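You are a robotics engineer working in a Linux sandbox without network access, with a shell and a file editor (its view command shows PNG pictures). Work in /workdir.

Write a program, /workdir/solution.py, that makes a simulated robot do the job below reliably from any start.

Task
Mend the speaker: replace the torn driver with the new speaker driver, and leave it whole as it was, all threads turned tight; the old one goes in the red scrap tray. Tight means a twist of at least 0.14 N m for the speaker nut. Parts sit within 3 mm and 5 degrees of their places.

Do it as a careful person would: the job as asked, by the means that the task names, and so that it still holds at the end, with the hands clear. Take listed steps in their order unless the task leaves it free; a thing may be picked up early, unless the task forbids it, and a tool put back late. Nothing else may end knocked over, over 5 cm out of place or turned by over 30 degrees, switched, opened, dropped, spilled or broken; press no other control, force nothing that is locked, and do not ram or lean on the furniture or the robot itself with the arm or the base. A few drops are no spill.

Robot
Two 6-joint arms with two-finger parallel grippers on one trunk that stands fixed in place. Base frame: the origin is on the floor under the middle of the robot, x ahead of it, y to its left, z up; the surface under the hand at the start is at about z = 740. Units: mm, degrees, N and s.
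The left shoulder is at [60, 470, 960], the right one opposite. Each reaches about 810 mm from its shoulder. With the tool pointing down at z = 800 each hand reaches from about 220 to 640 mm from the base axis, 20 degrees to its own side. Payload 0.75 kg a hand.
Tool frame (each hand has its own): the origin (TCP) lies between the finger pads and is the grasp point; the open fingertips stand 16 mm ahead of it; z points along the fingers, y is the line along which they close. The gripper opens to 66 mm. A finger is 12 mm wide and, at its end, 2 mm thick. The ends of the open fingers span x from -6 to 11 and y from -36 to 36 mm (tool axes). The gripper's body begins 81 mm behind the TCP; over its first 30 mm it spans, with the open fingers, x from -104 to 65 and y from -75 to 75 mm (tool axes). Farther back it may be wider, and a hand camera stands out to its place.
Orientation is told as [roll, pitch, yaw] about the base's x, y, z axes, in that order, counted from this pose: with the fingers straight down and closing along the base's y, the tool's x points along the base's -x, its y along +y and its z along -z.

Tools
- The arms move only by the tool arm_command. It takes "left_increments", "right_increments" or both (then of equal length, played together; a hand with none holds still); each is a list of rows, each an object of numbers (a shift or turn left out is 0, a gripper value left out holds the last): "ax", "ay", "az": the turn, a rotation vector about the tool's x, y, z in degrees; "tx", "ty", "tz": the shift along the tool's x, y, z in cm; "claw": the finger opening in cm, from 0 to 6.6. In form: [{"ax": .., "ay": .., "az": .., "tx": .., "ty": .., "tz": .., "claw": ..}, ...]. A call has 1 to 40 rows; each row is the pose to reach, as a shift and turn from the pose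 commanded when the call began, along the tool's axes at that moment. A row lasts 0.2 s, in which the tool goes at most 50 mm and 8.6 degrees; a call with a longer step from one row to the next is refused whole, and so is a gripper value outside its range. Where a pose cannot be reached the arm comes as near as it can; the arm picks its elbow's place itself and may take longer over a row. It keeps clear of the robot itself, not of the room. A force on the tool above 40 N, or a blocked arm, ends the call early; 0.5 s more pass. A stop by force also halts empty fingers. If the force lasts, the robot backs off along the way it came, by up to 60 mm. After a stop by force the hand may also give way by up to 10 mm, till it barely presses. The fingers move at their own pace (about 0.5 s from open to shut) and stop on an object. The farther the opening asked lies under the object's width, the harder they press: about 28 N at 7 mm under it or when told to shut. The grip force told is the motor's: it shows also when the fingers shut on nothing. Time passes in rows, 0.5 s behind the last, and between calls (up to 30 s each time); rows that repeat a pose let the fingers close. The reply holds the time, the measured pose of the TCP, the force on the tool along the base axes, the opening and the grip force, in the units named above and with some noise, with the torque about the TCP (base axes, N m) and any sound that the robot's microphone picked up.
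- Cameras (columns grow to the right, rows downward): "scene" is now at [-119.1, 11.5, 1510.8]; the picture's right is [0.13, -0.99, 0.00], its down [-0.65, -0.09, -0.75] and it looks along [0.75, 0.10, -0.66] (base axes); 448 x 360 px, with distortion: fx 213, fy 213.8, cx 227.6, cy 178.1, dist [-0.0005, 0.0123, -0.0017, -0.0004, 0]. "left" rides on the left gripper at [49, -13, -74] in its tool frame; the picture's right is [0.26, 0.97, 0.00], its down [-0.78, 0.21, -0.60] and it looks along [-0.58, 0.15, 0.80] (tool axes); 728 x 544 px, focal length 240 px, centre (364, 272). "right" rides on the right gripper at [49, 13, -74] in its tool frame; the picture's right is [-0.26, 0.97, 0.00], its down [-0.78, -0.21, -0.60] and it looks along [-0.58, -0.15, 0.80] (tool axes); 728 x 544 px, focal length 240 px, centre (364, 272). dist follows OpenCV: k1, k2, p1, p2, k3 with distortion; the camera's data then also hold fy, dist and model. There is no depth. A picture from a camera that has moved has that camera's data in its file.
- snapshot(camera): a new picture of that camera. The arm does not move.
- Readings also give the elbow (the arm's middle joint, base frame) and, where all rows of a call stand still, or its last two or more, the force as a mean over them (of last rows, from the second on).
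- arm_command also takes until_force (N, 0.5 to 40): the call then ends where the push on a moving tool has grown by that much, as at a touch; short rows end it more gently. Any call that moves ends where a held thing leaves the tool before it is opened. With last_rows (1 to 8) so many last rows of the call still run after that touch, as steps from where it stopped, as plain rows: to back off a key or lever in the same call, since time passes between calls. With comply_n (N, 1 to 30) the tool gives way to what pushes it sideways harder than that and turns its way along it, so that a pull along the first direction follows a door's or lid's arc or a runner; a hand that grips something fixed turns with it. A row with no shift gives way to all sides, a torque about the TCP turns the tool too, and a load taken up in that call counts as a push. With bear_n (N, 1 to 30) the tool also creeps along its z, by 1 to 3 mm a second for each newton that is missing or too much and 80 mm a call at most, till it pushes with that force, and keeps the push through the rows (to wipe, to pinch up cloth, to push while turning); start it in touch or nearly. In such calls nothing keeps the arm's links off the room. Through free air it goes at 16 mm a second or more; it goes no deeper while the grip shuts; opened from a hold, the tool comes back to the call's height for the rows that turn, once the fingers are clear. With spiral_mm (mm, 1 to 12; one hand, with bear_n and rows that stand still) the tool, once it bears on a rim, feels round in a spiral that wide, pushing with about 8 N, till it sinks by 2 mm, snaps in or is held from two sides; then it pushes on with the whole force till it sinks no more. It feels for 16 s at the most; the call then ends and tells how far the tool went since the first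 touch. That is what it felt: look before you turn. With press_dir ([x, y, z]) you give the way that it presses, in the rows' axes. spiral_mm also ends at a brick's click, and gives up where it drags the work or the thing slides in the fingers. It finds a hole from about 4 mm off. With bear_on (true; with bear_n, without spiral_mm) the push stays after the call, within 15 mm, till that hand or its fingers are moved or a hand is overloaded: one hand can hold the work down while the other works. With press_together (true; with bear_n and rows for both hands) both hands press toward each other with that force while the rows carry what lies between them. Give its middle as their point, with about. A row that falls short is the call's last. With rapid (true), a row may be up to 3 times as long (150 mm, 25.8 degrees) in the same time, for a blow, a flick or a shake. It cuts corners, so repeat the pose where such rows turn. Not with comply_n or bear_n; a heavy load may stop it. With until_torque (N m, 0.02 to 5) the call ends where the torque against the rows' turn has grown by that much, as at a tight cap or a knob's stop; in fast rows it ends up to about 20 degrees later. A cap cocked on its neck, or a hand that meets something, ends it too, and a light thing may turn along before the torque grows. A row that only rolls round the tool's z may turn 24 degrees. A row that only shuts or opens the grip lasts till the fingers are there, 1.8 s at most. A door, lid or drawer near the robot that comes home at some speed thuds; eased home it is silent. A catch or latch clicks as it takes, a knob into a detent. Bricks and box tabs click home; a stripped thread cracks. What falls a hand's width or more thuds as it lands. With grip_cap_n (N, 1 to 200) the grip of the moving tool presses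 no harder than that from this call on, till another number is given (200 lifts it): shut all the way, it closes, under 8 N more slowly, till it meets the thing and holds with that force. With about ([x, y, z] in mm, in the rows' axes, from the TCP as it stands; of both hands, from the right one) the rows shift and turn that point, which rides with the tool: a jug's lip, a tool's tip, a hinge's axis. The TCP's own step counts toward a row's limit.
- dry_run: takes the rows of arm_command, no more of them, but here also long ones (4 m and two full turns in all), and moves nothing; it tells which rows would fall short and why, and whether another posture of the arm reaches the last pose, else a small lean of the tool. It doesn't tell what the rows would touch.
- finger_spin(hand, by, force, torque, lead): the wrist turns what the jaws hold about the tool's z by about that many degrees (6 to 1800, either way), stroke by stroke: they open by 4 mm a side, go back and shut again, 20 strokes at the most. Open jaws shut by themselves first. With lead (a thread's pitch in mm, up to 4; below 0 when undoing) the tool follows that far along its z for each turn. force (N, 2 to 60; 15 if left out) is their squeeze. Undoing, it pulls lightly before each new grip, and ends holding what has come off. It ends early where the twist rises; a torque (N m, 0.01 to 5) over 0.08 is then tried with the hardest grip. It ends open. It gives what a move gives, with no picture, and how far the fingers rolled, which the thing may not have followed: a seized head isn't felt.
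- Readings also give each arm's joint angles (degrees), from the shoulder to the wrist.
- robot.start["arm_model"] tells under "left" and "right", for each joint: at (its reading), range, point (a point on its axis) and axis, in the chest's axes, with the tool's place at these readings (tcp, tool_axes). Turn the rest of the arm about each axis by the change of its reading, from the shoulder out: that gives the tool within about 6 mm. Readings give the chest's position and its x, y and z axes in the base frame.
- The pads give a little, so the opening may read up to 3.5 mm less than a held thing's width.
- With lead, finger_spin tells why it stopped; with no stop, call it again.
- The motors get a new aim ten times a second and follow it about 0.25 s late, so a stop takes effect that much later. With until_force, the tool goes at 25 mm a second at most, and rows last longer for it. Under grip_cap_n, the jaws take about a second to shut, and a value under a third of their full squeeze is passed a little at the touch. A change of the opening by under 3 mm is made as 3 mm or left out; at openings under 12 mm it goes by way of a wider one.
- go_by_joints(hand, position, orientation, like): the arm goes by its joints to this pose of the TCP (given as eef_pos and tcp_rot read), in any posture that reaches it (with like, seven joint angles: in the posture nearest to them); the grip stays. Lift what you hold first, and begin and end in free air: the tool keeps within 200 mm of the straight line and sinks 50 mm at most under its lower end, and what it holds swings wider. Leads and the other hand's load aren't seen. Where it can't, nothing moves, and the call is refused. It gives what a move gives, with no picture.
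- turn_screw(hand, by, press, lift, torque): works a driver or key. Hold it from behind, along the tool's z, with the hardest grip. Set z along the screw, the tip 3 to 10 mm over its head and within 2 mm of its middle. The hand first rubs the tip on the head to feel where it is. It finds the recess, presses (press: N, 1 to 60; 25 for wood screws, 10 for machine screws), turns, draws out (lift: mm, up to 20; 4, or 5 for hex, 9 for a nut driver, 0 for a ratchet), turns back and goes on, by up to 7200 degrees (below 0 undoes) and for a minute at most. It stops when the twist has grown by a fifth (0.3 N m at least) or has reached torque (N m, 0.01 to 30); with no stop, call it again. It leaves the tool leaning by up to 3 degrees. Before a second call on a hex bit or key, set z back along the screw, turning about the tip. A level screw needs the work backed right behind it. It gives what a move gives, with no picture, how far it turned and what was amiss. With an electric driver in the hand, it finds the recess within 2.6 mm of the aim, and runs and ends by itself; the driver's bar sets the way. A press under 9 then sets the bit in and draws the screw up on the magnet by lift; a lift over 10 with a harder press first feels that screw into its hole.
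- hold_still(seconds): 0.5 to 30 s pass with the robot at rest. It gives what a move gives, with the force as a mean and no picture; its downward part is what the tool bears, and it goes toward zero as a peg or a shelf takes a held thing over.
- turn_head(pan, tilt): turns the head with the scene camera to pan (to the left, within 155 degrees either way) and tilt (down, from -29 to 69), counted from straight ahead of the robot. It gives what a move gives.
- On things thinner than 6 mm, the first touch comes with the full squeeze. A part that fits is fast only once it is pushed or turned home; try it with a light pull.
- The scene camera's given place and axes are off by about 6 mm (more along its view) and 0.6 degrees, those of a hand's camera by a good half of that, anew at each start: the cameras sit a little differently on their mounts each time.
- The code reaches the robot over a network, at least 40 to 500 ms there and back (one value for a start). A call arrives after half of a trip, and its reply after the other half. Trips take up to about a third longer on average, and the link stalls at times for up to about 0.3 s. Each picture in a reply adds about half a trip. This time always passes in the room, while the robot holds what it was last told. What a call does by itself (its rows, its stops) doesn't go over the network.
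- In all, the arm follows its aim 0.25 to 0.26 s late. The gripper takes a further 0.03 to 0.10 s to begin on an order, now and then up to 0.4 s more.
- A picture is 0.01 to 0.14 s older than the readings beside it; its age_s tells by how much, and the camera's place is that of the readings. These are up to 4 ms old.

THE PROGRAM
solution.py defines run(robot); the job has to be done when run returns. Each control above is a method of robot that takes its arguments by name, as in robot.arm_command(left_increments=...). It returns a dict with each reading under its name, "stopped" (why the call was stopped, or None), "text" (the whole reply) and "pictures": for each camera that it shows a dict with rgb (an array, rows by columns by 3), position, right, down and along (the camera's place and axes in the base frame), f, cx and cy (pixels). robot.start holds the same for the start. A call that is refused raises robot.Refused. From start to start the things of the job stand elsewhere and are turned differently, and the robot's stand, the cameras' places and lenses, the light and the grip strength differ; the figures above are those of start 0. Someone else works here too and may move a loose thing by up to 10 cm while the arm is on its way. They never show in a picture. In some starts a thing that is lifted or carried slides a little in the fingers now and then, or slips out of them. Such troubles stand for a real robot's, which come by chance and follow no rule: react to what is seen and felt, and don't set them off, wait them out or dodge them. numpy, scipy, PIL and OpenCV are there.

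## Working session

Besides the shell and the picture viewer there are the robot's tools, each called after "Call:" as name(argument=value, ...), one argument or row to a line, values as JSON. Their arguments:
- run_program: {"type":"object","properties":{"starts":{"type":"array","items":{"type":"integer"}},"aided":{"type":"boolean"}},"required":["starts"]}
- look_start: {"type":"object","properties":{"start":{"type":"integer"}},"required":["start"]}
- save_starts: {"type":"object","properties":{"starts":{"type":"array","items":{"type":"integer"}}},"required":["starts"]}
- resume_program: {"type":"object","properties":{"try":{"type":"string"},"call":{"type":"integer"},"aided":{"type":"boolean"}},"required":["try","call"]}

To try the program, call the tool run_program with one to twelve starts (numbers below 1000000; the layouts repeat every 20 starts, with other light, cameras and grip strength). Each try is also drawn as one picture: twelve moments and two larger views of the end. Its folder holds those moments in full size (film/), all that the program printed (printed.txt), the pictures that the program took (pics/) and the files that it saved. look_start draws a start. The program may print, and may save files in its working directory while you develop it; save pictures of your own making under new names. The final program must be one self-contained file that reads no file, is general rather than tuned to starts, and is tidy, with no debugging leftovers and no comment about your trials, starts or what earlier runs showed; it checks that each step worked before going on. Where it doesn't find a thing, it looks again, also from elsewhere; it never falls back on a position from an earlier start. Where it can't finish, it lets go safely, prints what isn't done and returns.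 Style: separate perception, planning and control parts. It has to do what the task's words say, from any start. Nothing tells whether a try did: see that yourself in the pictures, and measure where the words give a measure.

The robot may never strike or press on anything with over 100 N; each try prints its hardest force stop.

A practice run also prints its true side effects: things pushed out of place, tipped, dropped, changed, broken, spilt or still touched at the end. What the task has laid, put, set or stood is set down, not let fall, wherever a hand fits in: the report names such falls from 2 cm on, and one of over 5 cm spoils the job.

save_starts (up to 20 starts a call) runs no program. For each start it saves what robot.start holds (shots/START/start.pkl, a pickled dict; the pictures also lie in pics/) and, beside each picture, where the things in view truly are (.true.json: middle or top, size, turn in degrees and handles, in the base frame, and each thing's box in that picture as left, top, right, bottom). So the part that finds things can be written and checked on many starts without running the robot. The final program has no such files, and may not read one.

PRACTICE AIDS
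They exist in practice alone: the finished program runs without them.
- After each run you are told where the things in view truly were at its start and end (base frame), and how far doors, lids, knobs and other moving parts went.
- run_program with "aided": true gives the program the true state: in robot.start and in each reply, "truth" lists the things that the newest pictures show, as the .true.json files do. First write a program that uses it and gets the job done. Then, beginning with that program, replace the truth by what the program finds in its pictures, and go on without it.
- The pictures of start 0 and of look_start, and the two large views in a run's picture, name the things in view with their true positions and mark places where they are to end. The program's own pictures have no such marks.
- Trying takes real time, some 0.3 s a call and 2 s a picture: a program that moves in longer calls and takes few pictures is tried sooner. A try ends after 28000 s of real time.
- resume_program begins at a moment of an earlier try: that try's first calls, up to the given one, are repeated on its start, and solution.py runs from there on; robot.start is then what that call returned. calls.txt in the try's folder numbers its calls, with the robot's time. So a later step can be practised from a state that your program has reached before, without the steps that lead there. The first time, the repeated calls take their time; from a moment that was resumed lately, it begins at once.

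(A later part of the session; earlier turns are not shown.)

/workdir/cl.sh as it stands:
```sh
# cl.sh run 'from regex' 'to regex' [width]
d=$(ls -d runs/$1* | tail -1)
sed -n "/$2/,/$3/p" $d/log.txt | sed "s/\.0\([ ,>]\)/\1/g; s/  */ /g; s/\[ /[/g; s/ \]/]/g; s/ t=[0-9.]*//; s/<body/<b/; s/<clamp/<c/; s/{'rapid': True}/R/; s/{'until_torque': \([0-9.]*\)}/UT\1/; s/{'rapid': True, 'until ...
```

Call:
run_program(
  starts=[63,66,70,71,74,75,76,78,60,69,48,29],
  aided=true,
)

```text
start 63: the program ran to its end; ended at 864 s after 302 calls; force stops 0; side effects: none; picture: runs/033_start63/film.png
truly, at the start (base frame, mm): speaker body middle [476.0, 279.0, 789.0], turned -107.0 degrees; speaker driver middle [308.0, 161.0, 763.0], turned -125.0 degrees; speaker grille middle [476.0, 279.0, 817.0], turned -107.0 degrees; red scrap tray top [390.0, -284.0, 744.0], turned -111.0 degrees; work board middle [463.0, 148.0, 745.0], turned -92.0 degrees; speaker leaflet middle [637.0, 141.0, 883.0], turned -92.0 degrees; scrap tray middle [390.0, -284.0, 750.0], turned -111.0 degrees
truly, at the end (base frame, mm): speaker body middle [351.0, 61.0, 789.0], turned -83.0 degrees; speaker driver middle [348.0, 88.0, 798.0], turned -83.0 degrees; speaker driver middle [257.0, 160.0, 763.0], turned -125.0 degrees; driver clamp middle [351.0, 61.0, 816.0], turned -83.0 degrees; speaker nut middle [342.0, 131.0, 826.0], turned -83.0 degrees; speaker nut middle [359.0, 0.0, 831.0], turned -173.0 degrees; speaker grille middle [472.0, 96.0, 771.0], turned -89.0 degrees; torn driver middle [354.0, 34.0, 798.0], turned -82.0 degrees; red scrap tray top [390.0, -284.0, 744.0], turned -111.0 degrees; scrap tray middle [390.0, -284.0, 750.0], turned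 -111.0 degrees; work board middle [464.0, 148.0, 745.0], turned -92.0 degrees
Stopped, as the fingers did not hold the nut. Not done: taking the first nut off; taking the second nut off; taking the clamp plate off; finding the torn driver; putting the torn driver in the scrap tray; fitting the new driver; fitting the clamp plate; screwing the first nut on; screwing the second nut on and tight; screwing the first nut tight; pressing the grille on; putting the speaker back; making sure that the grille is latched; drawing the hands back.

start 66: the program ran to its end; ended at 1045 s after 400 calls; force stops 0; side effects: none; picture: runs/033_start66/film.png
truly, at the start (base frame, mm): speaker body middle [428.0, 383.0, 789.0], turned -137.0 degrees; speaker driver middle [392.0, 137.0, 763.0], turned 125.0 degrees; speaker grille middle [428.0, 383.0, 817.0], turned -137.0 degrees; red scrap tray top [444.0, -163.0, 744.0], turned -95.0 degrees; work board middle [448.0, 240.0, 745.0], turned -91.0 degrees; speaker leaflet middle [621.0, 236.0, 883.0], turned -91.0 degrees; scrap tray middle [444.0, -163.0, 750.0], turned -95.0 degrees
truly, at the end (base frame, mm): speaker body middle [352.0, 93.0, 789.0], turned -88.0 degrees; speaker driver middle [351.0, 121.0, 798.0], turned -88.0 degrees; speaker driver middle [353.0, 67.0, 798.0], turned -170.0 degrees; driver clamp middle [351.0, 290.0, 754.0], turned -89.0 degrees; speaker nut middle [242.0, 149.0, 756.0], turned -105.0 degrees; speaker nut middle [253.0, 10.0, 756.0], turned -105.0 degrees; speaker grille middle [439.0, 273.0, 771.0], turned -90.0 degrees; torn driver middle [446.0, -162.0, 757.0], turned -155.0 degrees; red scrap tray top [445.0, -162.0, 744.0], turned -95.0 degrees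; work board middle [448.0, 240.0, 745.0], turned -91.0 degrees; speaker leaflet middle [622.0, 236.0, 883.0], turned -91.0 degrees; scrap tray middle [445.0, -162.0, 750.0], turned -95.0 degrees
Stopped, as the clamp plate is out of reach. Not done: fitting the clamp plate; screwing the first nut on; screwing the second nut on and tight; screwing the first nut tight; pressing the grille on; putting the speaker back; making sure that the grille is latched; drawing the hands back.

start 70: the program ran to its end; ended at 585 s after 226 calls; force stops 0; side effects: none; picture: runs/033_start70/film.png
truly, at the start (base frame, mm): speaker body middle [410.0, 86.0, 789.0], turned -110.0 degrees; speaker driver middle [394.0, -73.0, 763.0], turned 132.0 degrees; speaker grille middle [410.0, 86.0, 817.0], turned -110.0 degrees; red scrap tray top [475.0, -382.0, 744.0], turned -80.0 degrees; work board middle [447.0, 18.0, 745.0], turned -90.0 degrees; speaker leaflet middle [621.0, 19.0, 883.0], turned -90.0 degrees; scrap tray middle [475.0, -382.0, 750.0], turned -80.0 degrees
truly, at the end (base frame, mm): speaker body middle [343.0, 97.0, 789.0], turned -83.0 degrees; speaker driver middle [340.0, 124.0, 798.0], turned -83.0 degrees; speaker driver middle [263.0, -60.0, 763.0], turned 132.0 degrees; driver clamp middle [343.0, 97.0, 816.0], turned -83.0 degrees; speaker nut middle [335.0, 166.0, 826.0], turned -83.0 degrees; speaker nut middle [513.0, 43.0, 756.0], turned -78.0 degrees; speaker grille middle [458.0, 230.0, 771.0], turned -90.0 degrees; torn driver middle [346.0, 70.0, 798.0], turned -84.0 degrees; red scrap tray top [475.0, -382.0, 744.0], turned -80.0 degrees; scrap tray middle [475.0, -382.0, 750.0], turned -80.0 degrees
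Stopped, as the fingers did not hold the nut. Not done: taking the first nut off; taking the second nut off; taking the clamp plate off; finding the torn driver; putting the torn driver in the scrap tray; fitting the new driver; fitting the clamp plate; screwing the first nut on; screwing the second nut on and tight; screwing the first nut tight; pressing the grille on; putting the speaker back; making sure that the grille is latched; drawing the hands back.

start 71: the program ran to its end; ended at 1444 s after 492 calls; force stops 0; side effects: none; picture: runs/033_start71/film.png
truly, at the start (base frame, mm): speaker body middle [429.0, 184.0, 789.0], turned -58.0 degrees; speaker driver middle [598.0, 269.0, 763.0], turned 142.0 degrees; speaker grille middle [429.0, 184.0, 817.0], turned -58.0 degrees; red scrap tray top [544.0, -235.0, 744.0], turned -60.0 degrees; scrap tray middle [544.0, -235.0, 750.0], turned -60.0 degrees; work board middle [585.0, 189.0, 745.0], turned -94.0 degrees
truly, at the end (base frame, mm): speaker body middle [437.0, 180.0, 789.0], turned -58.0 degrees; speaker grille middle [437.0, 180.0, 817.0], turned -58.0 degrees; torn driver middle [544.0, -235.0, 757.0], turned -151.0 degrees; red scrap tray top [544.0, -235.0, 744.0], turned -60.0 degrees; scrap tray middle [544.0, -235.0, 750.0], turned -60.0 degrees; work board middle [585.0, 188.0, 745.0], turned -94.0 degrees
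A nut is turned tight with 0.18 N m.
A nut is turned tight with 0.19 N m.
The speaker is mended and the torn driver lies in the scrap tray.

start 74: the program ran to its end; ended at 1567 s after 512 calls; force stops 0; side effects: none; picture: runs/033_start74/film.png
truly, at the start (base frame, mm): speaker body middle [399.0, 286.0, 789.0], turned -73.0 degrees; speaker driver middle [452.0, 108.0, 763.0], turned 46.0 degrees; speaker grille middle [399.0, 286.0, 817.0], turned -73.0 degrees; red scrap tray top [566.0, -235.0, 744.0], turned -117.0 degrees; work board middle [495.0, 175.0, 745.0], turned -90.0 degrees; speaker leaflet middle [669.0, 175.0, 883.0], turned -90.0 degrees; scrap tray middle [566.0, -235.0, 750.0], turned -117.0 degrees
truly, at the end (base frame, mm): speaker body middle [401.0, 282.0, 789.0], turned -76.0 degrees; speaker grille middle [401.0, 282.0, 817.0], turned -76.0 degrees; torn driver middle [569.0, -234.0, 757.0], turned -147.0 degrees; red scrap tray top [569.0, -234.0, 744.0], turned -117.0 degrees; work board middle [496.0, 175.0, 745.0], turned -90.0 degrees; scrap tray middle [569.0, -234.0, 750.0], turned -117.0 degrees
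A nut is turned tight with 0.19 N m.
A nut is turned tight with 0.19 N m.
The speaker is mended and the torn driver lies in the scrap tray.

start 75: the program ran to its end; ended at 1462 s after 531 calls; force stops 0; side effects: none; picture: runs/033_start75/film.png
truly, at the start (base frame, mm): speaker body middle [412.0, 229.0, 789.0], turned -65.0 degrees; speaker driver middle [476.0, 20.0, 763.0], turned -113.0 degrees; speaker grille middle [412.0, 229.0, 817.0], turned -65.0 degrees; red scrap tray top [545.0, -238.0, 744.0], turned -90.0 degrees; scrap tray middle [545.0, -238.0, 750.0], turned -90.0 degrees; work board middle [577.0, 169.0, 745.0], turned -86.0 degrees
truly, at the end (base frame, mm): speaker body middle [422.0, 233.0, 789.0], turned -66.0 degrees; speaker grille middle [422.0, 233.0, 817.0], turned -66.0 degrees; torn driver middle [546.0, -236.0, 757.0], turned -149.0 degrees; red scrap tray top [546.0, -237.0, 744.0], turned -90.0 degrees; scrap tray middle [546.0, -237.0, 750.0], turned -90.0 degrees
A nut is turned tight with 0.19 N m.
A nut is turned tight with 0.20 N m.
The speaker is mended and the torn driver lies in the scrap tray.

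start 76: the program ran to its end; ended at 1362 s after 487 calls; force stops 0; side effects: none; picture: runs/033_start76/film.png
truly, at the start (base frame, mm): speaker body middle [519.0, 265.0, 789.0], turned -69.0 degrees; speaker driver middle [402.0, 249.0, 763.0], turned -121.0 degrees; speaker grille middle [519.0, 265.0, 817.0], turned -69.0 degrees; red scrap tray top [532.0, -178.0, 744.0], turned -85.0 degrees; work board middle [526.0, 268.0, 745.0], turned -89.0 degrees; scrap tray middle [532.0, -178.0, 750.0], turned -85.0 degrees; speaker leaflet middle [700.0, 272.0, 883.0], turned -89.0 degrees
truly, at the end (base frame, mm): speaker body middle [523.0, 266.0, 789.0], turned -70.0 degrees; speaker grille middle [523.0, 266.0, 817.0], turned -71.0 degrees; torn driver middle [536.0, -176.0, 757.0], turned -145.0 degrees; red scrap tray top [533.0, -177.0, 744.0], turned -85.0 degrees; work board middle [527.0, 268.0, 745.0], turned -89.0 degrees; speaker leaflet middle [700.0, 272.0, 883.0], turned -89.0 degrees; scrap tray middle [533.0, -177.0, 750.0], turned -85.0 degrees
A nut is turned tight with 0.19 N m.
A nut is turned tight with 0.19 N m.
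The speaker is mended and the torn driver lies in the scrap tray.

start 78: the program ran to its end; ended at 1673 s after 576 calls; force stops 0; side effects: none; picture: runs/033_start78/film.png
truly, at the start (base frame, mm): speaker body middle [402.0, 194.0, 789.0], turned -43.0 degrees; speaker driver middle [459.0, -58.0, 763.0], turned -66.0 degrees; speaker grille middle [402.0, 194.0, 817.0], turned -43.0 degrees; red scrap tray top [427.0, -270.0, 744.0], turned -81.0 degrees; scrap tray middle [427.0, -270.0, 750.0], turned -81.0 degrees; work board middle [478.0, 143.0, 745.0], turned -84.0 degrees; speaker leaflet middle [651.0, 160.0, 883.0], turned -84.0 degrees
truly, at the end (base frame, mm): speaker body middle [405.0, 190.0, 789.0], turned -43.0 degrees; speaker grille middle [405.0, 190.0, 817.0], turned -43.0 degrees; torn driver middle [431.0, -270.0, 757.0], turned -141.0 degrees; red scrap tray top [429.0, -269.0, 744.0], turned -81.0 degrees; scrap tray middle [429.0, -269.0, 750.0], turned -81.0 degrees; work board middle [479.0, 143.0, 745.0], turned -84.0 degrees
A nut is turned tight with 0.17 N m.
A nut is turned tight with 0.19 N m.
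The speaker is mended and the torn driver lies in the scrap tray.

start 60: the program ran to its end; ended at 1747 s after 697 calls; force stops 0; side effects: none; picture: runs/033_start60/film.png
truly, at the start (base frame, mm): speaker body middle [518.0, 199.0, 789.0], turned -121.0 degrees; speaker driver middle [446.0, -21.0, 763.0], turned 27.0 degrees; speaker grille middle [518.0, 199.0, 817.0], turned -121.0 degrees; red scrap tray top [558.0, -215.0, 744.0], turned -94.0 degrees; work board middle [541.0, 184.0, 745.0], turned -94.0 degrees; scrap tray middle [558.0, -215.0, 750.0], turned -94.0 degrees; speaker leaflet middle [714.0, 173.0, 883.0], turned -94.0 degrees
truly, at the end (base frame, mm): speaker body middle [342.0, 102.0, 789.0], turned -92.0 degrees; speaker grille middle [342.0, 107.0, 819.0], turned -92.0 degrees; torn driver middle [560.0, -214.0, 757.0], turned -154.0 degrees; red scrap tray top [558.0, -215.0, 744.0], turned -94.0 degrees; scrap tray middle [558.0, -215.0, 750.0], turned -94.0 degrees; work board middle [542.0, 184.0, 745.0], turned -94.0 degrees
A nut is turned tight with 0.21 N m.
A nut is turned tight with 0.19 N m.
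Stopped, as the grille did not snap in. Not done: pressing the grille on; putting the speaker back; making sure that the grille is latched; drawing the hands back.

start 69: the program ran to its end; ended at 1535 s after 531 calls; force stops 1, the hardest at 45 N; side effects: none; picture: runs/033_start69/film.png
truly, at the start (base frame, mm): speaker body middle [308.0, -23.0, 789.0], turned -100.0 degrees; speaker driver middle [451.0, 195.0, 763.0], turned 68.0 degrees; speaker grille middle [308.0, -23.0, 817.0], turned -100.0 degrees; red scrap tray top [404.0, -289.0, 744.0], turned -74.0 degrees; scrap tray middle [404.0, -289.0, 750.0], turned -74.0 degrees; work board middle [468.0, 144.0, 745.0], turned -90.0 degrees; speaker leaflet middle [641.0, 144.0, 883.0], turned -90.0 degrees
truly, at the end (base frame, mm): speaker body middle [319.0, -26.0, 789.0], turned -102.0 degrees; speaker grille middle [319.0, -26.0, 817.0], turned -102.0 degrees; torn driver middle [407.0, -288.0, 757.0], turned -164.0 degrees; red scrap tray top [405.0, -288.0, 744.0], turned -74.0 degrees; scrap tray middle [405.0, -288.0, 750.0], turned -74.0 degrees; work board middle [468.0, 144.0, 745.0], turned -90.0 degrees
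A nut is turned tight with 0.23 N m.
A nut is turned tight with 0.19 N m.
The speaker is mended and the torn driver lies in the scrap tray.

start 48: the program ran to its end; ended at 1786 s after 586 calls; force stops 0; side effects: none; picture: runs/033_start48/film.png
truly, at the start (base frame, mm): speaker body middle [456.0, 229.0, 789.0], turned -72.0 degrees; speaker driver middle [430.0, 23.0, 763.0], turned -41.0 degrees; speaker grille middle [456.0, 229.0, 817.0], turned -72.0 degrees; red scrap tray top [427.0, -215.0, 744.0], turned -76.0 degrees; work board middle [454.0, 206.0, 745.0], turned -88.0 degrees; speaker leaflet middle [627.0, 212.0, 883.0], turned -88.0 degrees; scrap tray middle [427.0, -215.0, 750.0], turned -76.0 degrees
truly, at the end (base frame, mm): speaker body middle [460.0, 233.0, 789.0], turned -73.0 degrees; speaker grille middle [460.0, 233.0, 817.0], turned -73.0 degrees; torn driver middle [431.0, -211.0, 757.0], turned -141.0 degrees; red scrap tray top [428.0, -214.0, 744.0], turned -76.0 degrees; scrap tray middle [428.0, -214.0, 750.0], turned -76.0 degrees; work board middle [454.0, 206.0, 745.0], turned -88.0 degrees; speaker leaflet middle [627.0, 211.0, 883.0], turned -88.0 degrees
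A nut is turned tight with 0.17 N m.
A nut is turned tight with 0.19 N m.
The speaker is mended and the torn driver lies in the scrap tray.

start 29: the program ran to its end; ended at 1670 s after 629 calls; force stops 0; side effects: none; picture: runs/033_start29/film.png
truly, at the start (base frame, mm): speaker body middle [308.0, -23.0, 789.0], turned -100.0 degrees; speaker driver middle [451.0, 195.0, 763.0], turned 68.0 degrees; speaker grille middle [308.0, -23.0, 817.0], turned -100.0 degrees; red scrap tray top [404.0, -289.0, 744.0], turned -74.0 degrees; work board middle [468.0, 144.0, 745.0], turned -90.0 degrees; scrap tray middle [404.0, -289.0, 750.0], turned -74.0 degrees; speaker leaflet middle [641.0, 144.0, 883.0], turned -90.0 degrees
truly, at the end (base frame, mm): speaker body middle [326.0, -29.0, 789.0], turned -102.0 degrees; speaker grille middle [326.0, -29.0, 817.0], turned -102.0 degrees; torn driver middle [409.0, -288.0, 757.0], turned -159.0 degrees; red scrap tray top [407.0, -288.0, 744.0], turned -74.0 degrees; scrap tray middle [407.0, -288.0, 750.0], turned -74.0 degrees; work board middle [468.0, 144.0, 745.0], turned -90.0 degrees
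A nut is turned tight with 0.20 N m.
A nut is turned tight with 0.18 N m.
The speaker is mended and the torn driver lies in the scrap tray.
```

```bash
cd /workdir && grep -c TROUBLE runs/033*/log.txt; grep "TROUBLE" runs/033*/log.txt | cut -c1-150 | uniq -c
```

```text
runs/033_start29/log.txt:3
runs/033_start48/log.txt:0
runs/033_start60/log.txt:8
runs/033_start63/log.txt:12
runs/033_start66/log.txt:8
runs/033_start69/log.txt:2
runs/033_start70/log.txt:8
runs/033_start71/log.txt:0
runs/033_start74/log.txt:1
runs/033_start75/log.txt:0
runs/033_start76/log.txt:0
runs/033_start78/log.txt:2
      1 runs/033_start29/log.txt:TROUBLE the fingers did not hold the nut 
      1 runs/033_start29/log.txt:TROUBLE the clamp plate has slid to the fingertips 
      1 runs/033_start29/log.txt:TROUBLE the fingers did not hold the nut 
      8 runs/033_start60/log.txt:TROUBLE the grille did not snap in 
      1 runs/033_start63/log.txt:TROUBLE the fingers did not get the speaker 
      1 runs/033_start63/log.txt:TROUBLE the speaker has been moved 
      1 runs/033_start63/log.txt:TROUBLE the fingers did not get the speaker 
      1 runs/033_start63/log.txt:TROUBLE the speaker has been moved 
      8 runs/033_start63/log.txt:TROUBLE the fingers did not hold the nut 
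      8 runs/033_start66/log.txt:TROUBLE the clamp plate is out of reach 
      1 runs/033_start69/log.txt:TROUBLE the left hand was stopped 
      1 runs/033_start69/log.txt:TROUBLE the nut is out of reach 
      8 runs/033_start70/log.txt:TROUBLE the fingers did not hold the nut 
      1 runs/033_start74/log.txt:TROUBLE the clamp plate has been moved 
      1 runs/033_start78/log.txt:TROUBLE the clamp plate slipped out of the fingers 
      1 runs/033_start78/log.txt:TROUBLE the clamp plate is out of reach 
```

```bash
cd /workdir && sh cl.sh 033_start63 'STEP 4' 'xxxx' 260 | head -110
```

```text
==== STEP 4 taking the first nut off call 144 real 422 cpu 30
 l #145 n=10 p=[352.1 -6.5 902.9] q6=149 lag=[0.2 0.1 0.2 -0.2 -0.1 0.6] F=[-4.8 8.8 -1.] T=[-0.1 0. -0.07] w=66 g=0 <b 355 97 789 y-89 t0>
SEE 32 l speaker n=174 share=0.96 step [-0.1 2.5 -2.5 0.4 0. 0.3] surprise 2
 l #147 n=4 p=[355.1 24.2 854.2] q6=148 lag=[-0.3 -1.4 0.9 0.4 -0.4 -0.3] F=[5. -8.1 -0.8] T=[0.06 0.01 0.01] w=38 g=0.1 <b 355 97 789 y-89 t0> <nut 355 167 826 y-89 t0> <nut 356 27 826 y-89 t0>
SEE 33 l speaker n=167 share=0.96 step [0.3 0.4 -1. 0.2 -0. -0.1] surprise 1
 l #149 n=19 p=[352.6 28.3 850.3] q6=148 lag=[0.1 -0.4 -0.5 0.2 0.1 -0.1] F=[-0.4 1.2 -0.2] T=[-0.02 0.03 -0.02] w=38 g=0.1 <b 355 97 789 y-89 t0> <nut 355 167 826 y-89 t0> <nut 356 27 826 y-89 t0>
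 l #150 n=20 p=[353.1 24.5 856.9] q6=148 lag=[0. -0.1 0.2 -0.2 -0.1 0.1] F=[0. -0.1 -0.7] T=[0.02 0.04 0.] w=38 g=0 <b 355 97 789 y-89 t0> <nut 355 167 826 y-89 t0> <nut 356 27 826 y-89 t0>
 l #151 n=17 p=[354.5 25.5 837.9] q6=148 lag=[0.1 -0.1 0.1 0.1 0. -0.] F=[1.4 -2.3 -0.7] T=[0.05 0.05 -0.02] w=38 g=0 <b 355 97 789 y-89 t0> <nut 355 167 826 y-89 t0> <nut 356 27 826 y-89 t0>
 l #152 n=2 p=[353.4 26. 838.2] q6=148 lag=[0. -0. 0.1 0.1 -0.3 0.] F=[0.7 -2.2 -0.1] T=[0.12 0.03 0.06] w=20.7 g=33.2 <b 355 97 790 y-90 t0> <nut 355 167 826 y-90 t0> <nut 356 27 826 y-89 t0>
 l #153 n=4 p=[352.5 26.7 845.1] q6=148 lag=[0. -0.8 -0.2 0.1 -0. -0.1] F=[0.8 -0.1 -3.] T=[-0.03 -0.05 0.03] w=43.7 g=0 <b 355 97 789 y-90 t0> <nut 355 167 826 y-90 t0> <nut 356 27 826 y-89 t0>
 l #154 n=20 p=[356.4 22.9 836.9] q6=58 lag=[-0. -0.2 0.1 0.1 -0. -0.1] F=[3.6 -5.3 -0.4] T=[0.04 0.06 0.02] w=43.7 g=0.1 R <b 355 97 789 y-90 t0> <nut 355 167 826 y-90 t0> <nut 356 27 826 y-89 t0>
 XERR [0.1 0.1 -1.1]
 l #155 n=2 p=[355.6 22.8 837.] q6=58 lag=[-0. -0.2 0.1 -0.1 -0.1 -0.] F=[2.8 -4.1 -0.2] T=[0.16 0.08 0.03] w=20.7 g=32.8 <b 355 98 789 y-90 t0> <nut 355 168 826 y-90 t0> <nut 355 28 826 y-90 t0>
 l #156 n=13 p=[353.4 25.9 836.9] q6=135 lag=[0. 0.1 0.6 -0. -0.4 0.5] F=[3.8 -5.2 5.] T=[0.15 0.03 -0.11] w=20.7 g=33.2 <b 355 98 789 y-90 t0> <nut 355 168 826 y-90 t0> <nut 355 28 826 y-14 t0>
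 proud 0.17 twist -0.11
 l #157 n=4 p=[353.9 27.1 845.7] q6=135 lag=[0.1 -0.8 -0.1 0.1 -0.1 -0.] F=[-0.3 -1.3 -2.7] T=[-0.04 -0.06 -0.05] w=43.7 g=0.1 <b 355 98 789 y-90 t0> <nut 355 168 826 y-90 t0> <nut 355 28 826 y-14 t0>
 l #158 n=28 p=[350.2 23.9 839.5] q6=-134 lag=[-0. 0.1 0. 0.2 -0.1 -0.1] F=[1.4 -2.3 -0.7] T=[0.04 0.05 -0.05] w=43.7 g=0 R <b 355 98 789 y-90 t0> <nut 355 168 826 y-90 t0> <nut 355 28 826 y-14 t0>
 XERR [-0.4 0.4 1.3]
 l #159 n=2 p=[349.8 23.6 839.5] q6=-134 lag=[-0.1 0.1 0. 0.2 -0.1 -0.1] F=[-1.8 2. -0.2] T=[-0.02 -0.16 -0.03] w=20.7 g=32.9 <b 355 98 789 y-90 t0> <nut 355 168 826 y-90 t0> <nut 355 28 826 y-14 t0>
 l #160 n=16 p=[353.5 24.5 840.1] q6=135 lag=[-0. -0.1 0.6 -0.1 -0.4 0.1] F=[3.3 -4.5 3.2] T=[0.13 0.18 -0.04] w=20.7 g=32.8 R <b 355 97 789 y-89 t0> <nut 354 167 826 y-89 t0> <nut 356 27 827 y-106 t0>
 proud 0.77 twist -0.04
 l #161 n=4 p=[352.8 25.3 845.8] q6=135 lag=[0.2 -0.9 -0.1 -0.1 -0.2 0.1] F=[0.8 0. -3.2] T=[-0.02 0. -0.03] w=43.7 g=0 <b 355 97 789 y-89 t0> <nut 354 167 826 y-89 t0> <nut 356 27 827 y-106 t0>
 l #162 n=28 p=[350.7 21.5 840.] q6=-135 lag=[-0. -0. 0.5 0.2 -0.4 0.] F=[0.1 -1.4 0.8] T=[0.04 0.07 0.02] w=43.7 g=0.1 R <b 355 97 789 y-89 t0> <nut 354 167 826 y-89 t0> <nut 356 27 827 y-106 t0>
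 XERR [-0.9 -0.6 1.2]
 l #163 n=2 p=[351.3 22.2 840.2] q6=-135 lag=[0.1 -0. 0.5 0.2 -0.5 -0.1] F=[-1. 1.1 -0.3] T=[0.12 -0.04 0.01] w=20.7 g=32.8 <b 356 97 789 y-90 t0> <nut 355 167 826 y-90 t0> <nut 356 27 827 y-107 t0>
 l #164 n=16 p=[353.2 22.2 840.5] q6=135 lag=[-0.3 -0. 0.4 -0.1 -0.1 -0.1] F=[2.7 -4.3 1.] T=[-0.04 0.09 -0.09] w=20.7 g=33.1 R <b 355 95 789 y-90 t0> <nut 355 165 826 y-90 t0> <nut 356 25 827 y160 t0>
 proud 1.37 twist -0.09
 l #165 n=4 p=[353.2 23.9 846.8] q6=135 lag=[-0.3 -0.5 -0.7 -0. 0.4 0.] F=[1. -1.6 -2.2] T=[-0.08 -0.01 -0.06] w=43.7 g=0 <b 355 95 789 y-90 t0> <nut 355 165 826 y-90 t0> <nut 356 25 827 y160 t0>
 l #166 n=28 p=[347.9 20.5 838.] q6=-134 lag=[-0. -0.1 0.2 -0.1 -0.4 -0.1] F=[-0.7 1.6 -0.8] T=[0.02 -0.01 0.06] w=43.7 g=0 R <b 355 95 789 y-90 t0> <nut 355 165 826 y-90 t0> <nut 356 25 827 y160 t0>
 XERR [1.7 0.1 -1.4]
 l #167 n=2 p=[348.5 21. 838.1] q6=-134 lag=[0. 0. 0. 0. -0.3 -0.] F=[0.3 -0.7 0.2] T=[0.16 0.02 0.03] w=20.7 g=33.3 <b 356 95 789 y-90 t0> <nut 355 165 826 y-90 t0> <nut 356 25 827 y159 t0>
 l #168 n=16 p=[349.3 25. 838.8] q6=135 lag=[-0.3 -0.2 0.3 -0.2 -0.8 0.2] F=[2.6 -3.7 2.2] T=[0.13 0.21 -0.07] w=20.5 g=33.2 R <b 353 95 790 y-92 t1> <nut 355 165 826 y-92 t1> <nut 351 25 828 y64 t1>
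 proud 1.97 twist -0.07
 l #169 n=4 p=[349.4 26.5 847.3] q6=135 lag=[0.4 -0.9 -0.1 -0.1 -0.2 0.3] F=[-0.3 0.4 -2.3] T=[-0.06 0. -0.03] w=44.4 g=0.1 <b 352 95 789 y-92 t0> <nut 354 165 826 y-91 t0> <nut 350 25 828 y64 t0>
 l #170 n=28 p=[346.8 21.9 841.6] q6=-134 lag=[0. 0.1 0.2 -0.1 -0.1 -0.1] F=[-0.2 0.3 -0.7] T=[-0.01 -0.05 -0.01] w=44.4 g=0.1 R <b 352 95 789 y-92 t0> <nut 354 165 826 y-91 t0> <nut 350 25 828 y64 t0>
 XERR [-1.2 -0.6 1.6]
 l #171 n=2 p=[346. 21. 841.3] q6=-134 lag=[-0. 0.1 0.3 -0.1 0. -0.2] F=[2.4 -4.5 2.5] T=[0.03 0.2 -0.01] w=20.5 g=32.3 <b 352 96 789 y-92 t0> <nut 354 165 826 y-92 t0> <nut 350 26 828 y64 t0>
 l #172 n=16 p=[352.7 21.3 842.] q6=135 lag=[-0.1 -0.1 0.7 -0. -0.1 0.3] F=[4.2 -5.1 -0.2] T=[-0.05 0.14 -0.02] w=20.5 g=33 R <b 355 95 789 y-90 t0> <nut 354 165 826 y-90 t0> <nut 355 25 828 y-28 t0>
 proud 2.56 twist -0.02
 l #173 n=4 p=[353. 23.4 847.6] q6=135 lag=[-0.1 -0.9 -0.2 0.1 -0.3 -0.2] F=[0.7 0.1 -3.1] T=[-0.1 0.01 -0.06] w=44.4 g=0.1 <b 355 95 789 y-90 t0> <nut 354 165 826 y-90 t0> <nut 355 25 828 y-28 t0>
 l #174 n=28 p=[349.7 19.1 840.6] q6=-134 lag=[0.1 -0.1 0.4 0. -0.3 -0.1] F=[1.3 -3.3 1.1] T=[0. 0.05 -0.02] w=44.4 g=0.1 R <b 355 95 789 y-90 t0> <nut 354 165 826 y-90 t0> <nut 355 25 828 y-28 t0>
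 XERR [-0.7 0.1 0.]
 l #175 n=2 p=[350.7 20.5 840.3] q6=-135 lag=[0.3 -0. 0.3 -0.1 -0.3 -0.] F=[1.8 -2.4 0.3] T=[0.03 -0.07 -0.02] w=20.5 g=33.1 <b 355 95 789 y-89 t0> <nut 354 165 826 y-89 t0> <nut 355 25 828 y-28 t0>
 l #176 n=16 p=[354.1 21.8 840.7] q6=135 lag=[-0.2 -0.1 0.3 -0.2 0.3 0.2] F=[-1.1 -1.1 -2.7] T=[-0.2 -0.02 -0.07] w=20.5 g=33.1 R <b 355 95 789 y-89 t0> <nut 354 165 826 y-89 t0> <nut 356 25 829 y-118 t0>
 proud 3.16 twist -0.07
 l #177 n=4 p=[353.4 21.9 849.8] q6=135 lag=[0.2 -0.7 -0.2 -0. 0. -0.] F=[2.3 -4. -2.3] T=[0. 0.03 -0.04] w=44.4 g=0.2 <b 355 95 789 y-89 t0> <nut 354 165 826 y-89 t0> <nut 356 25 829 y-118 t0>
 l #178 n=28 p=[349.4 19.5 841.6] q6=-135 lag=[-0.1 0.2 0. 0. -0. -0.1] F=[0. -1. 0.7] T=[0.09 -0.02 0.04] w=44.4 g=0.1 R <b 355 95 789 y-89 t0> <nut 354 165 826 y-89 t0> <nut 356 25 829 y-118 t0>
 XERR [1. -0.4 0.4]
 l #179 n=2 p=[349.7 20.5 841.7] q6=-135 lag=[0. 0.3 -0.2 -0.1 -0. -0.1] F=[-0.4 -1. -0.1] T=[0. -0.07 0.02] w=20.5 g=33.5 <b 355 94 789 y-89 t0> <nut 354 164 826 y-89 t0> <nut 356 24 829 y-118 t0>
 l #180 n=16 p=[351.8 23.4 842.3] q6=134 lag=[-0.3 -0. 0.3 -0.2 -0.3 0.4] F=[2.9 -5.1 3.1] T=[0.11 0.01 -0.06] w=20.5 g=32.9 R <b 354 94 789 y-90 t0> <nut 354 164 826 y-90 t0> <nut 354 24 830 y151 t0>
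 proud 3.76 twist -0.06
 l #181 n=4 p=[350.9 23.5 851.3] q6=135 lag=[0.1 -0.5 -0.3 0.1 0. -0.] F=[3.3 -4. -2.3] T=[0.05 0.06 -0.03] w=44.4 g=0.1 <b 354 94 789 y-90 t0> <nut 354 164 826 y-90 t0> <nut 353 24 830 y151 t0>
 l #182 n=28 p=[348. 21. 842.] q6=-135 lag=[-0. 0.1 0.2 -0.1 -0.2 -0.1] F=[0.9 -1.8 0.8] T=[0.07 -0.01 0.] w=44.4 g=0 R <b 354 94 789 y-90 t0> <nut 354 164 826 y-90 t0> <nut 353 24 830 y151 t0>
 XERR [0.1 -0.2 0.2]
 l #183 n=2 p=[348. 20.6 841.9] q6=-135 lag=[-0.1 0.1 0.1 -0.1 -0. -0.1] F=[2.1 -4.2 1.7] T=[0.09 0.13 -0.01] w=20.5 g=33.2 <b 354 95 789 y-90 t0> <nut 354 165 826 y-90 t0> <nut 354 25 830 y151 t0>
 l #184 n=16 p=[351.3 21.6 842.7] q6=134 lag=[-0.4 -0.1 0.3 -0.1 0.1 0.2] F=[1.8 -4.8 0.4] T=[0.02 0.08 -0.09] w=20.5 g=33.3 R <b 354 94 789 y-90 t0> <nut 354 164 826 y-90 t0> <nut 353 24 830 y61 t0>
 proud 4.36 twist -0.09
 l #185 n=4 p=[351.4 22.3 851.4] q6=135 lag=[0.3 -0.5 -0.4 0. 0.2 0.1] F=[3.3 -3.4 -2.5] T=[-0.03 0.06 -0.06] w=44.4 g=0 <b 354 94 789 y-90 t0> <nut 354 164 826 y-90 t0> <nut 353 24 830 y61 t0>
 l #186 n=28 p=[347.8 18.9 843.] q6=-134 lag=[-0.1 0.1 0.3 0. -0.3 -0.2] F=[0.9 -1.6 0.3] T=[-0.01 -0.06 0.03] w=44.4 g=0.1 R <b 354 94 789 y-90 t0> <nut 354 164 826 y-90 t0> <nut 353 24 830 y61 t0>
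 XERR [-0.3 -0.4 0.6]
 l #187 n=2 p=[348. 19.5 843.] q6=-134 lag=[0. 0.1 0.3 -0.1 -0.3 -0.2] F=[-2.1 2.4 -0.1] T=[-0.11 -0.09 -0.03] w=20.5 g=32.9 <b 354 94 789 y-90 t0> <nut 354 164 826 y-90 t0> <nut 353 24 830 y61 t0>
 l #188 n=16 p=[352.2 21.8 843.3] q6=134 lag=[-0.3 -0.2 0.5 -0.1 -0.1 0.3] F=[3.4 -7.3 1.1] T=[0.05 0.12 -0.03] w=20.5 g=33.1 R <b 354 94 789 y-90 t0> <nut 354 164 826 y-90 t0> <nut 354 24 831 y-29 t0>
 proud 4.95 twist -0.03
 l #189 n=4 p=[351. 22. 849.4] q6=135 lag=[0.1 -0.9 -0.2 0.1 0. -0.] F=[0.4 0.1 -3.] T=[-0.06 -0.02 -0.05] w=44.4 g=0 <b 354 94 789 y-90 t0> <nut 354 164 826 y-90 t0> <nut 354 24 831 y-29 t0>
 l #190 n=28 p=[348.5 20.1 841.7] q6=-135 lag=[0. -0. 0.3 -0.1 -0.3 0.] F=[0.8 -0.8 -1.2] T=[-0.06 -0.02 0.02] w=44.4 g=0 R <b 354 94 789 y-90 t0> <nut 354 164 826 y-90 t0> <nut 354 24 831 y-29 t0>
 XERR [0.1 0.5 -1.3]
 l #191 n=2 p=[348.7 20.2 841.7] q6=-135 lag=[0. 0. 0.2 0. -0.2 -0.] F=[2.5 -4.3 0.] T=[-0.01 0.06 0.01] w=20.5 g=32.8 <b 354 94 789 y-90 t0> <nut 354 164 826 y-90 t0> <nut 354 24 831 y-29 t0>
 l #192 n=10 p=[355. 19.2 849.] q6=-3 lag=[-0.1 0.2 0.8 0.1 -1.1 0.5] F=[-4.8 7.2 0.3] T=[-0.02 -0.09 -0.07] w=20.5 g=33 RUT0.12 <b 354 94 789 y-90 t0> <nut 354 164 826 y-90 t0> <nut 356 27 838 y103 t0>
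 proud 5 twist -0.07
 l #193 n=2 p=[354.5 19.4 851.2] q6=-3 lag=[0. 0.1 0.3 -0.1 -0.6 -0.1] F=[-4.3 4.3 -0.8] T=[-0.03 -0.05 0.03] w=38.4 g=0.1 <b 354 94 789 y-90 t0> <nut 354 164 826 y-90 t0> <nut 359 31 831 y105 t35>
 l #194 n=4 p=[354.1 21. 874.2] q6=-3 lag=[-0. -0.7 -0.5 0.1 0.1 -0.1] F=[-0.2 0.3 -2.2] T=[-0.03 -0.1 -0.01] w=38.4 g=0.2 <b 354 94 789 y-90 t0> <nut 354 164 826 y-90 t0> <nut 359 31 831 y105 t35>
TROUBLE the fingers did not hold the nut 
 l #195 n=29 p=[351.6 -5.2 911.8] q6=150 lag=[0.2 0.8 -0.3 -0. 0. 0.4] F=[-5.6 9.1 -0.9] T=[-0.05 -0.04 -0.07] w=66 g=0 <b 354 94 789 y-90 t0> <nut 354 164 826 y-90 t0> <nut 359 31 831 y105 t35>
SEE 34 l speaker n=173 share=0.95 step [-1.8 -2.1 -0.8 0.1 0. -0.7] surprise 2
 l #197 n=4 p=[353. 21.3 863.] q6=147 lag=[-0.3 -1. 1. -0. -0.6 -0.3] F=[4.5 -7.4 -1.2] T=[0.04 0.08 0.06] w=38 g=0.1 <b 354 94 789 y-90 t0> <nut 354 164 826 y-90 t0> <nut 359 31 831 y105 t35>
SEE 35 l speaker n=169 share=0.96 step [0.1 -0.3 -0.2 0. -0. -0.1] surprise 0
 l #199 n=19 p=[350.5 23.3 860.] q6=148 lag=[0. -0.2 -0.1 0. -0.1 -0.1] F=[-1.1 0.9 -0.3] T=[-0.06 -0.08 0.] w=38 g=0 <b 354 94 789 y-90 t0> <nut 354 164 826 y-90 t0> <nut 359 31 831 y105 t35>
 l #200 n=19 p=[350.3 22.9 862.6] q6=148 lag=[-0. 0.1 -0. 0.1 -0.3 -0.1] F=[-2.6 5.7 -1.6] T=[-0.09 -0.02 -0.01] w=38 g=0 <b 354 94 789 y-90 t0> <nut 354 164 826 y-90 t0> <nut 359 31 831 y105 t35>
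 l #201 n=17 p=[350. 23.5 842.7] q6=147 lag=[0. 0.2 -0.4 -0.1 0. 0.1] F=[-1.4 2.3 -0.7] T=[-0.05 -0.04 0.] w=38 g=0.1 <b 354 94 789 y-90 t0> <nut 354 164 826 y-90 t0> <nut 359 31 831 y105 t35>
 l #202 n=2 p=[350.5 22.8 842.7] q6=147 lag=[0. 0.2 -0.4 -0. 0.3 0.1] F=[1.8 -1.7 0.3] T=[0.04 0.04 -0.02] w=20 g=32.7 <b 354 94 789 y-90 t0> <nut 354 164 826 y-90 t0> <nut 354 34 832 y100 t37>
 l #203 n=4 p=[349.9 24.4 849.5] q6=147 lag=[0.1 -0.6 -0.8 -0.2 0.5 0.1] F=[0. -1.7 -2.8] T=[-0.04 -0.03 -0.01] w=44.2 g=0 <b 354 94 789 y-90 t0> <nut 354 164 826 y-90 t0> <nut 354 34 831 y95 t31>
 l #204 n=20 p=[353.4 20.2 845.2] q6=57 lag=[0. 0.3 -0.3 -0.1 0.2 0.1] F=[0.2 -0.5 0.6] T=[0.01 0. 0.02] w=44.2 g=0.1 R <b 354 94 789 y-90 t0> <nut 354 164 826 y-90 t0> <nut 354 34 831 y96 t32>
 XERR [-0.1 -0.4 2.2]
 l #205 n=2 p=[355.2 22. 846.] q6=57 lag=[0.3 0.5 -0.4 -0.2 0. 0.1] F=[-0.9 2.2 0.] T=[0.08 0. 0.03] w=11.7 g=32.9 <b 354 87 789 y-90 t0> <nut 353 157 826 y-89 t0> <nut 356 27 832 y-174 t91>
 l #206 n=2 p=[355.3 21.9 846.] q6=57 lag=[-0. -0.1 0.1 0.1 -0.2 -0.] F=[1.1 -1.4 -0.2] T=[-0.05 -0.07 0.02] w=37.7 g=0 <b 354 87 789 y-90 t0> <nut 353 157 826 y-89 t0> <nut 357 26 831 y-179 t90>
 l #207 n=4 p=[353.9 23.6 867.4] q6=57 lag=[-0. -0.6 -1. 0. 0.5 -0.1] F=[0.1 -0.9 -2.7] T=[-0.05 -0.06 -0.02] w=37.7 g=0 <b 354 87 789 y-90 t0> <nut 353 157 826 y-89 t0> <nut 357 26 831 y-179 t90>
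TROUBLE the fingers did not hold the nut 
 l #208 n=2 p=[354.4 23.6 867.] q6=57 lag=[0. 0.1 -0.2 0.1 0.3 -0.] F=[2.8 -3.9 0.2] T=[-0.04 -0.01 -0.01] w=53.8 g=0 <b 354 87 789 y-90 t0> <nut 353 157 826 y-89 t0> <nut 357 26 831 y-179 t90>
 l #209 n=3 p=[352.7 25.6 895.1] q6=57 lag=[0. -0.5 -1.1 -0. 0.4 -0.] F=[-0.5 -0.5 -3.4] T=[0. -0.08 0.02] w=53.8 g=0.1 <b 354 87 789 y-90 t0> <nut 353 157 826 y-89 t0> <nut 357 26 831 y-179 t90>
 l #210 n=18 p=[353. -5. 913.9] q6=149 lag=[0.4 0.7 0.3 -0.1 -0.2 0.6] F=[-4.8 8.6 -0.9] T=[-0.02 0. -0.06] w=65.8 g=0.1 <b 354 87 789 y-90 t0> <nut 353 157 826 y-89 t0> <nut 357 26 831 y-179 t90>
SEE 36 l speaker n=172 share=0.94 step [-1.7 -9. -0.3 0.1 0. 0.6] surprise 15
 l #212 n=3 p=[354.8 14.1 865.3] q6=148 lag=[-0.1 -0.9 1.2 0.2 -0.4 0.1] F=[4.6 -8.6 -2.9] T=[0.08 0.03 0.01] w=37.7 g=0 <b 354 87 789 y-90 t0> <nut 353 157 826 y-89 t0> <nut 357 26 831 y-179 t90>
SEE 37 l speaker n=172 share=0.94 step [-0. -0.5 0.2 0. 0. -0.] surprise 0
 l #214 n=19 p=[351.2 17.6 859.2] q6=148 lag=[0.1 -0. -0.5 0. 0.3 0.2] F=[1.8 -1.2 -0.7] T=[-0.01 -0.06 0.] w=37.7 g=0.1 <b 354 87 789 y-90 t0> <nut 353 157 826 y-89 t0> <nut 357 26 831 y-179 t90>
 l #215 n=19 p=[351.3 15.7 861.6] q6=148 lag=[-0. -0.1 0.1 -0. 0. 0.1] F=[5.2 -6.3 -0.7] T=[0.09 0.05 -0.03] w=37.7 g=0 <b 354 87 789 y-90 t0> <nut 353 157 826 y-89 t0> <nut 357 26 831 y-179 t90>
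 l #216 n=17 p=[351.5 16.3 846.6] q6=149 lag=[0. 0.4 -0. 0. -0.2 -0.2] F=[-2.1 3. -0.6] T=[-0.07 -0.06 -0.01] w=37.7 g=0.1 <b 354 87 789 y-90 t0> <nut 353 157 826 y-89 t0> <nut 357 26 831 y-179 t90>
 l #217 n=2 p=[351.2 16.2 846.7] q6=149 lag=[0. 0.4 0. -0.1 -0.3 -0.1] F=[-1.6 2.4 0.] T=[-0.02 -0.02 0.01] w=20.2 g=33.3 <b 354 87 789 y-90 t0> <nut 353 157 826 y-89 t0> <nut 354 27 831 y-179 t90>
 l #218 n=4 p=[350.9 18. 850.7] q6=149 lag=[0. -0.6 -0.5 -0. 0.1 -0.2] F=[0.3 -1.2 -3.4] T=[-0.04 0. -0.06] w=44.4 g=0.2 <b 354 87 789 y-90 t0> <nut 353 157 826 y-89 t0> <nut 355 26 831 y172 t88>
 l #219 n=20 p=[353.4 13.8 844.5] q6=58 lag=[-0. 0.3 -0.2 -0.1 -0.2 -0.1] F=[-2.8 3.2 -0.8] T=[-0.05 -0.03 0.04] w=44.4 g=0.1 R <b 354 87 789 y-90 t0> <nut 353 157 826 y-89 t0> <nut 355 26 831 y172 t88>
 XERR [-0.8 -0.6 1.5]
 l #220 n=2 p=[355.1 15.2 846.7] q6=58 lag=[0.1 0.5 -0.2 0.3 -0.5 -0.1] F=[-1.7 4. 0.5] T=[0.14 0.02 -0.02] w=11.7 g=32.9 <b 353 82 789 y-88 t0> <nut 351 152 826 y-88 t0> <nut 357 20 831 y-177 t91>
 l #221 n=2 p=[355.1 15.2 846.7] q6=59 lag=[0. -0. 0.1 -0.1 -0.1 -0.] F=[2.1 -3.8 -1.] T=[0. 0.04 -0.04] w=37.7 g=0.1 <b 353 82 789 y-88 t0> <nut 351 152 826 y-88 t0> <nut 357 20 831 y-178 t90>
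 l #222 n=4 p=[354. 16.9 870.1] q6=59 lag=[0.1 -0.6 -0.5 -0.2 -0. -0.] F=[0.1 -1.2 -2.6] T=[-0.04 -0.09 0.03] w=37.7 g=0.1 <b 353 82 789 y-88 t0> <nut 351 152 826 y-88 t0> <nut 357 20 831 y-178 t90>
TROUBLE the fingers did not hold the nut 
 l #223 n=2 p=[352.6 18.5 870.] q6=59 lag=[-0. 0.1 -0.2 -0. -0.4 0.] F=[-1.5 2.2 -1.6] T=[-0.04 -0.1 -0.02] w=53.6 g=0.1 <b 353 82 789 y-88 t0> <nut 351 152 826 y-88 t0> <nut 357 20 831 y-178 t90>
 l #224 n=3 p=[351.6 20. 899.3] q6=59 lag=[0. -0.6 -0.7 -0.1 0.2 -0.] F=[0. -0.6 -2.6] T=[0. -0.07 -0.04] w=53.6 g=0 <b 353 82 789 y-88 t0> <nut 351 152 826 y-88 t0> <nut 357 20 831 y-178 t90>
 l #225 n=17 p=[352.3 -11.4 914.] q6=150 lag=[0.3 0.7 0.2 -0.1 -0.2 0.4] F=[-5.2 8.7 -1.9] T=[-0.04 -0.03 -0.05] w=65.8 g=0.1 <b 353 82 789 y-88 t0> <nut 351 152 826 y-88 t0> <nut 357 20 831 y-178 t90>
SEE 38 l speaker n=172 share=0.95 step [-1.6 -7.4 -0.1 0.1 0. 1.1] surprise 11
 l #227 n=4 p=[354. 9.5 864.6] q6=150 lag=[-0.2 -0.8 0.9 -0.2 -0.3 0.1] F=[3.2 -6.7 -1.6] T=[-0.02 0. -0.03] w=37.7 g=0.1 <b 353 82 789 y-88 t0> <nut 351 152 826 y-88 t0> <nut 357 20 831 y-178 t90>
SEE 39 l speaker n=168 share=0.95 step [-0.1 -0.7 0. 0.1 0.1 -0.] surprise 1
```

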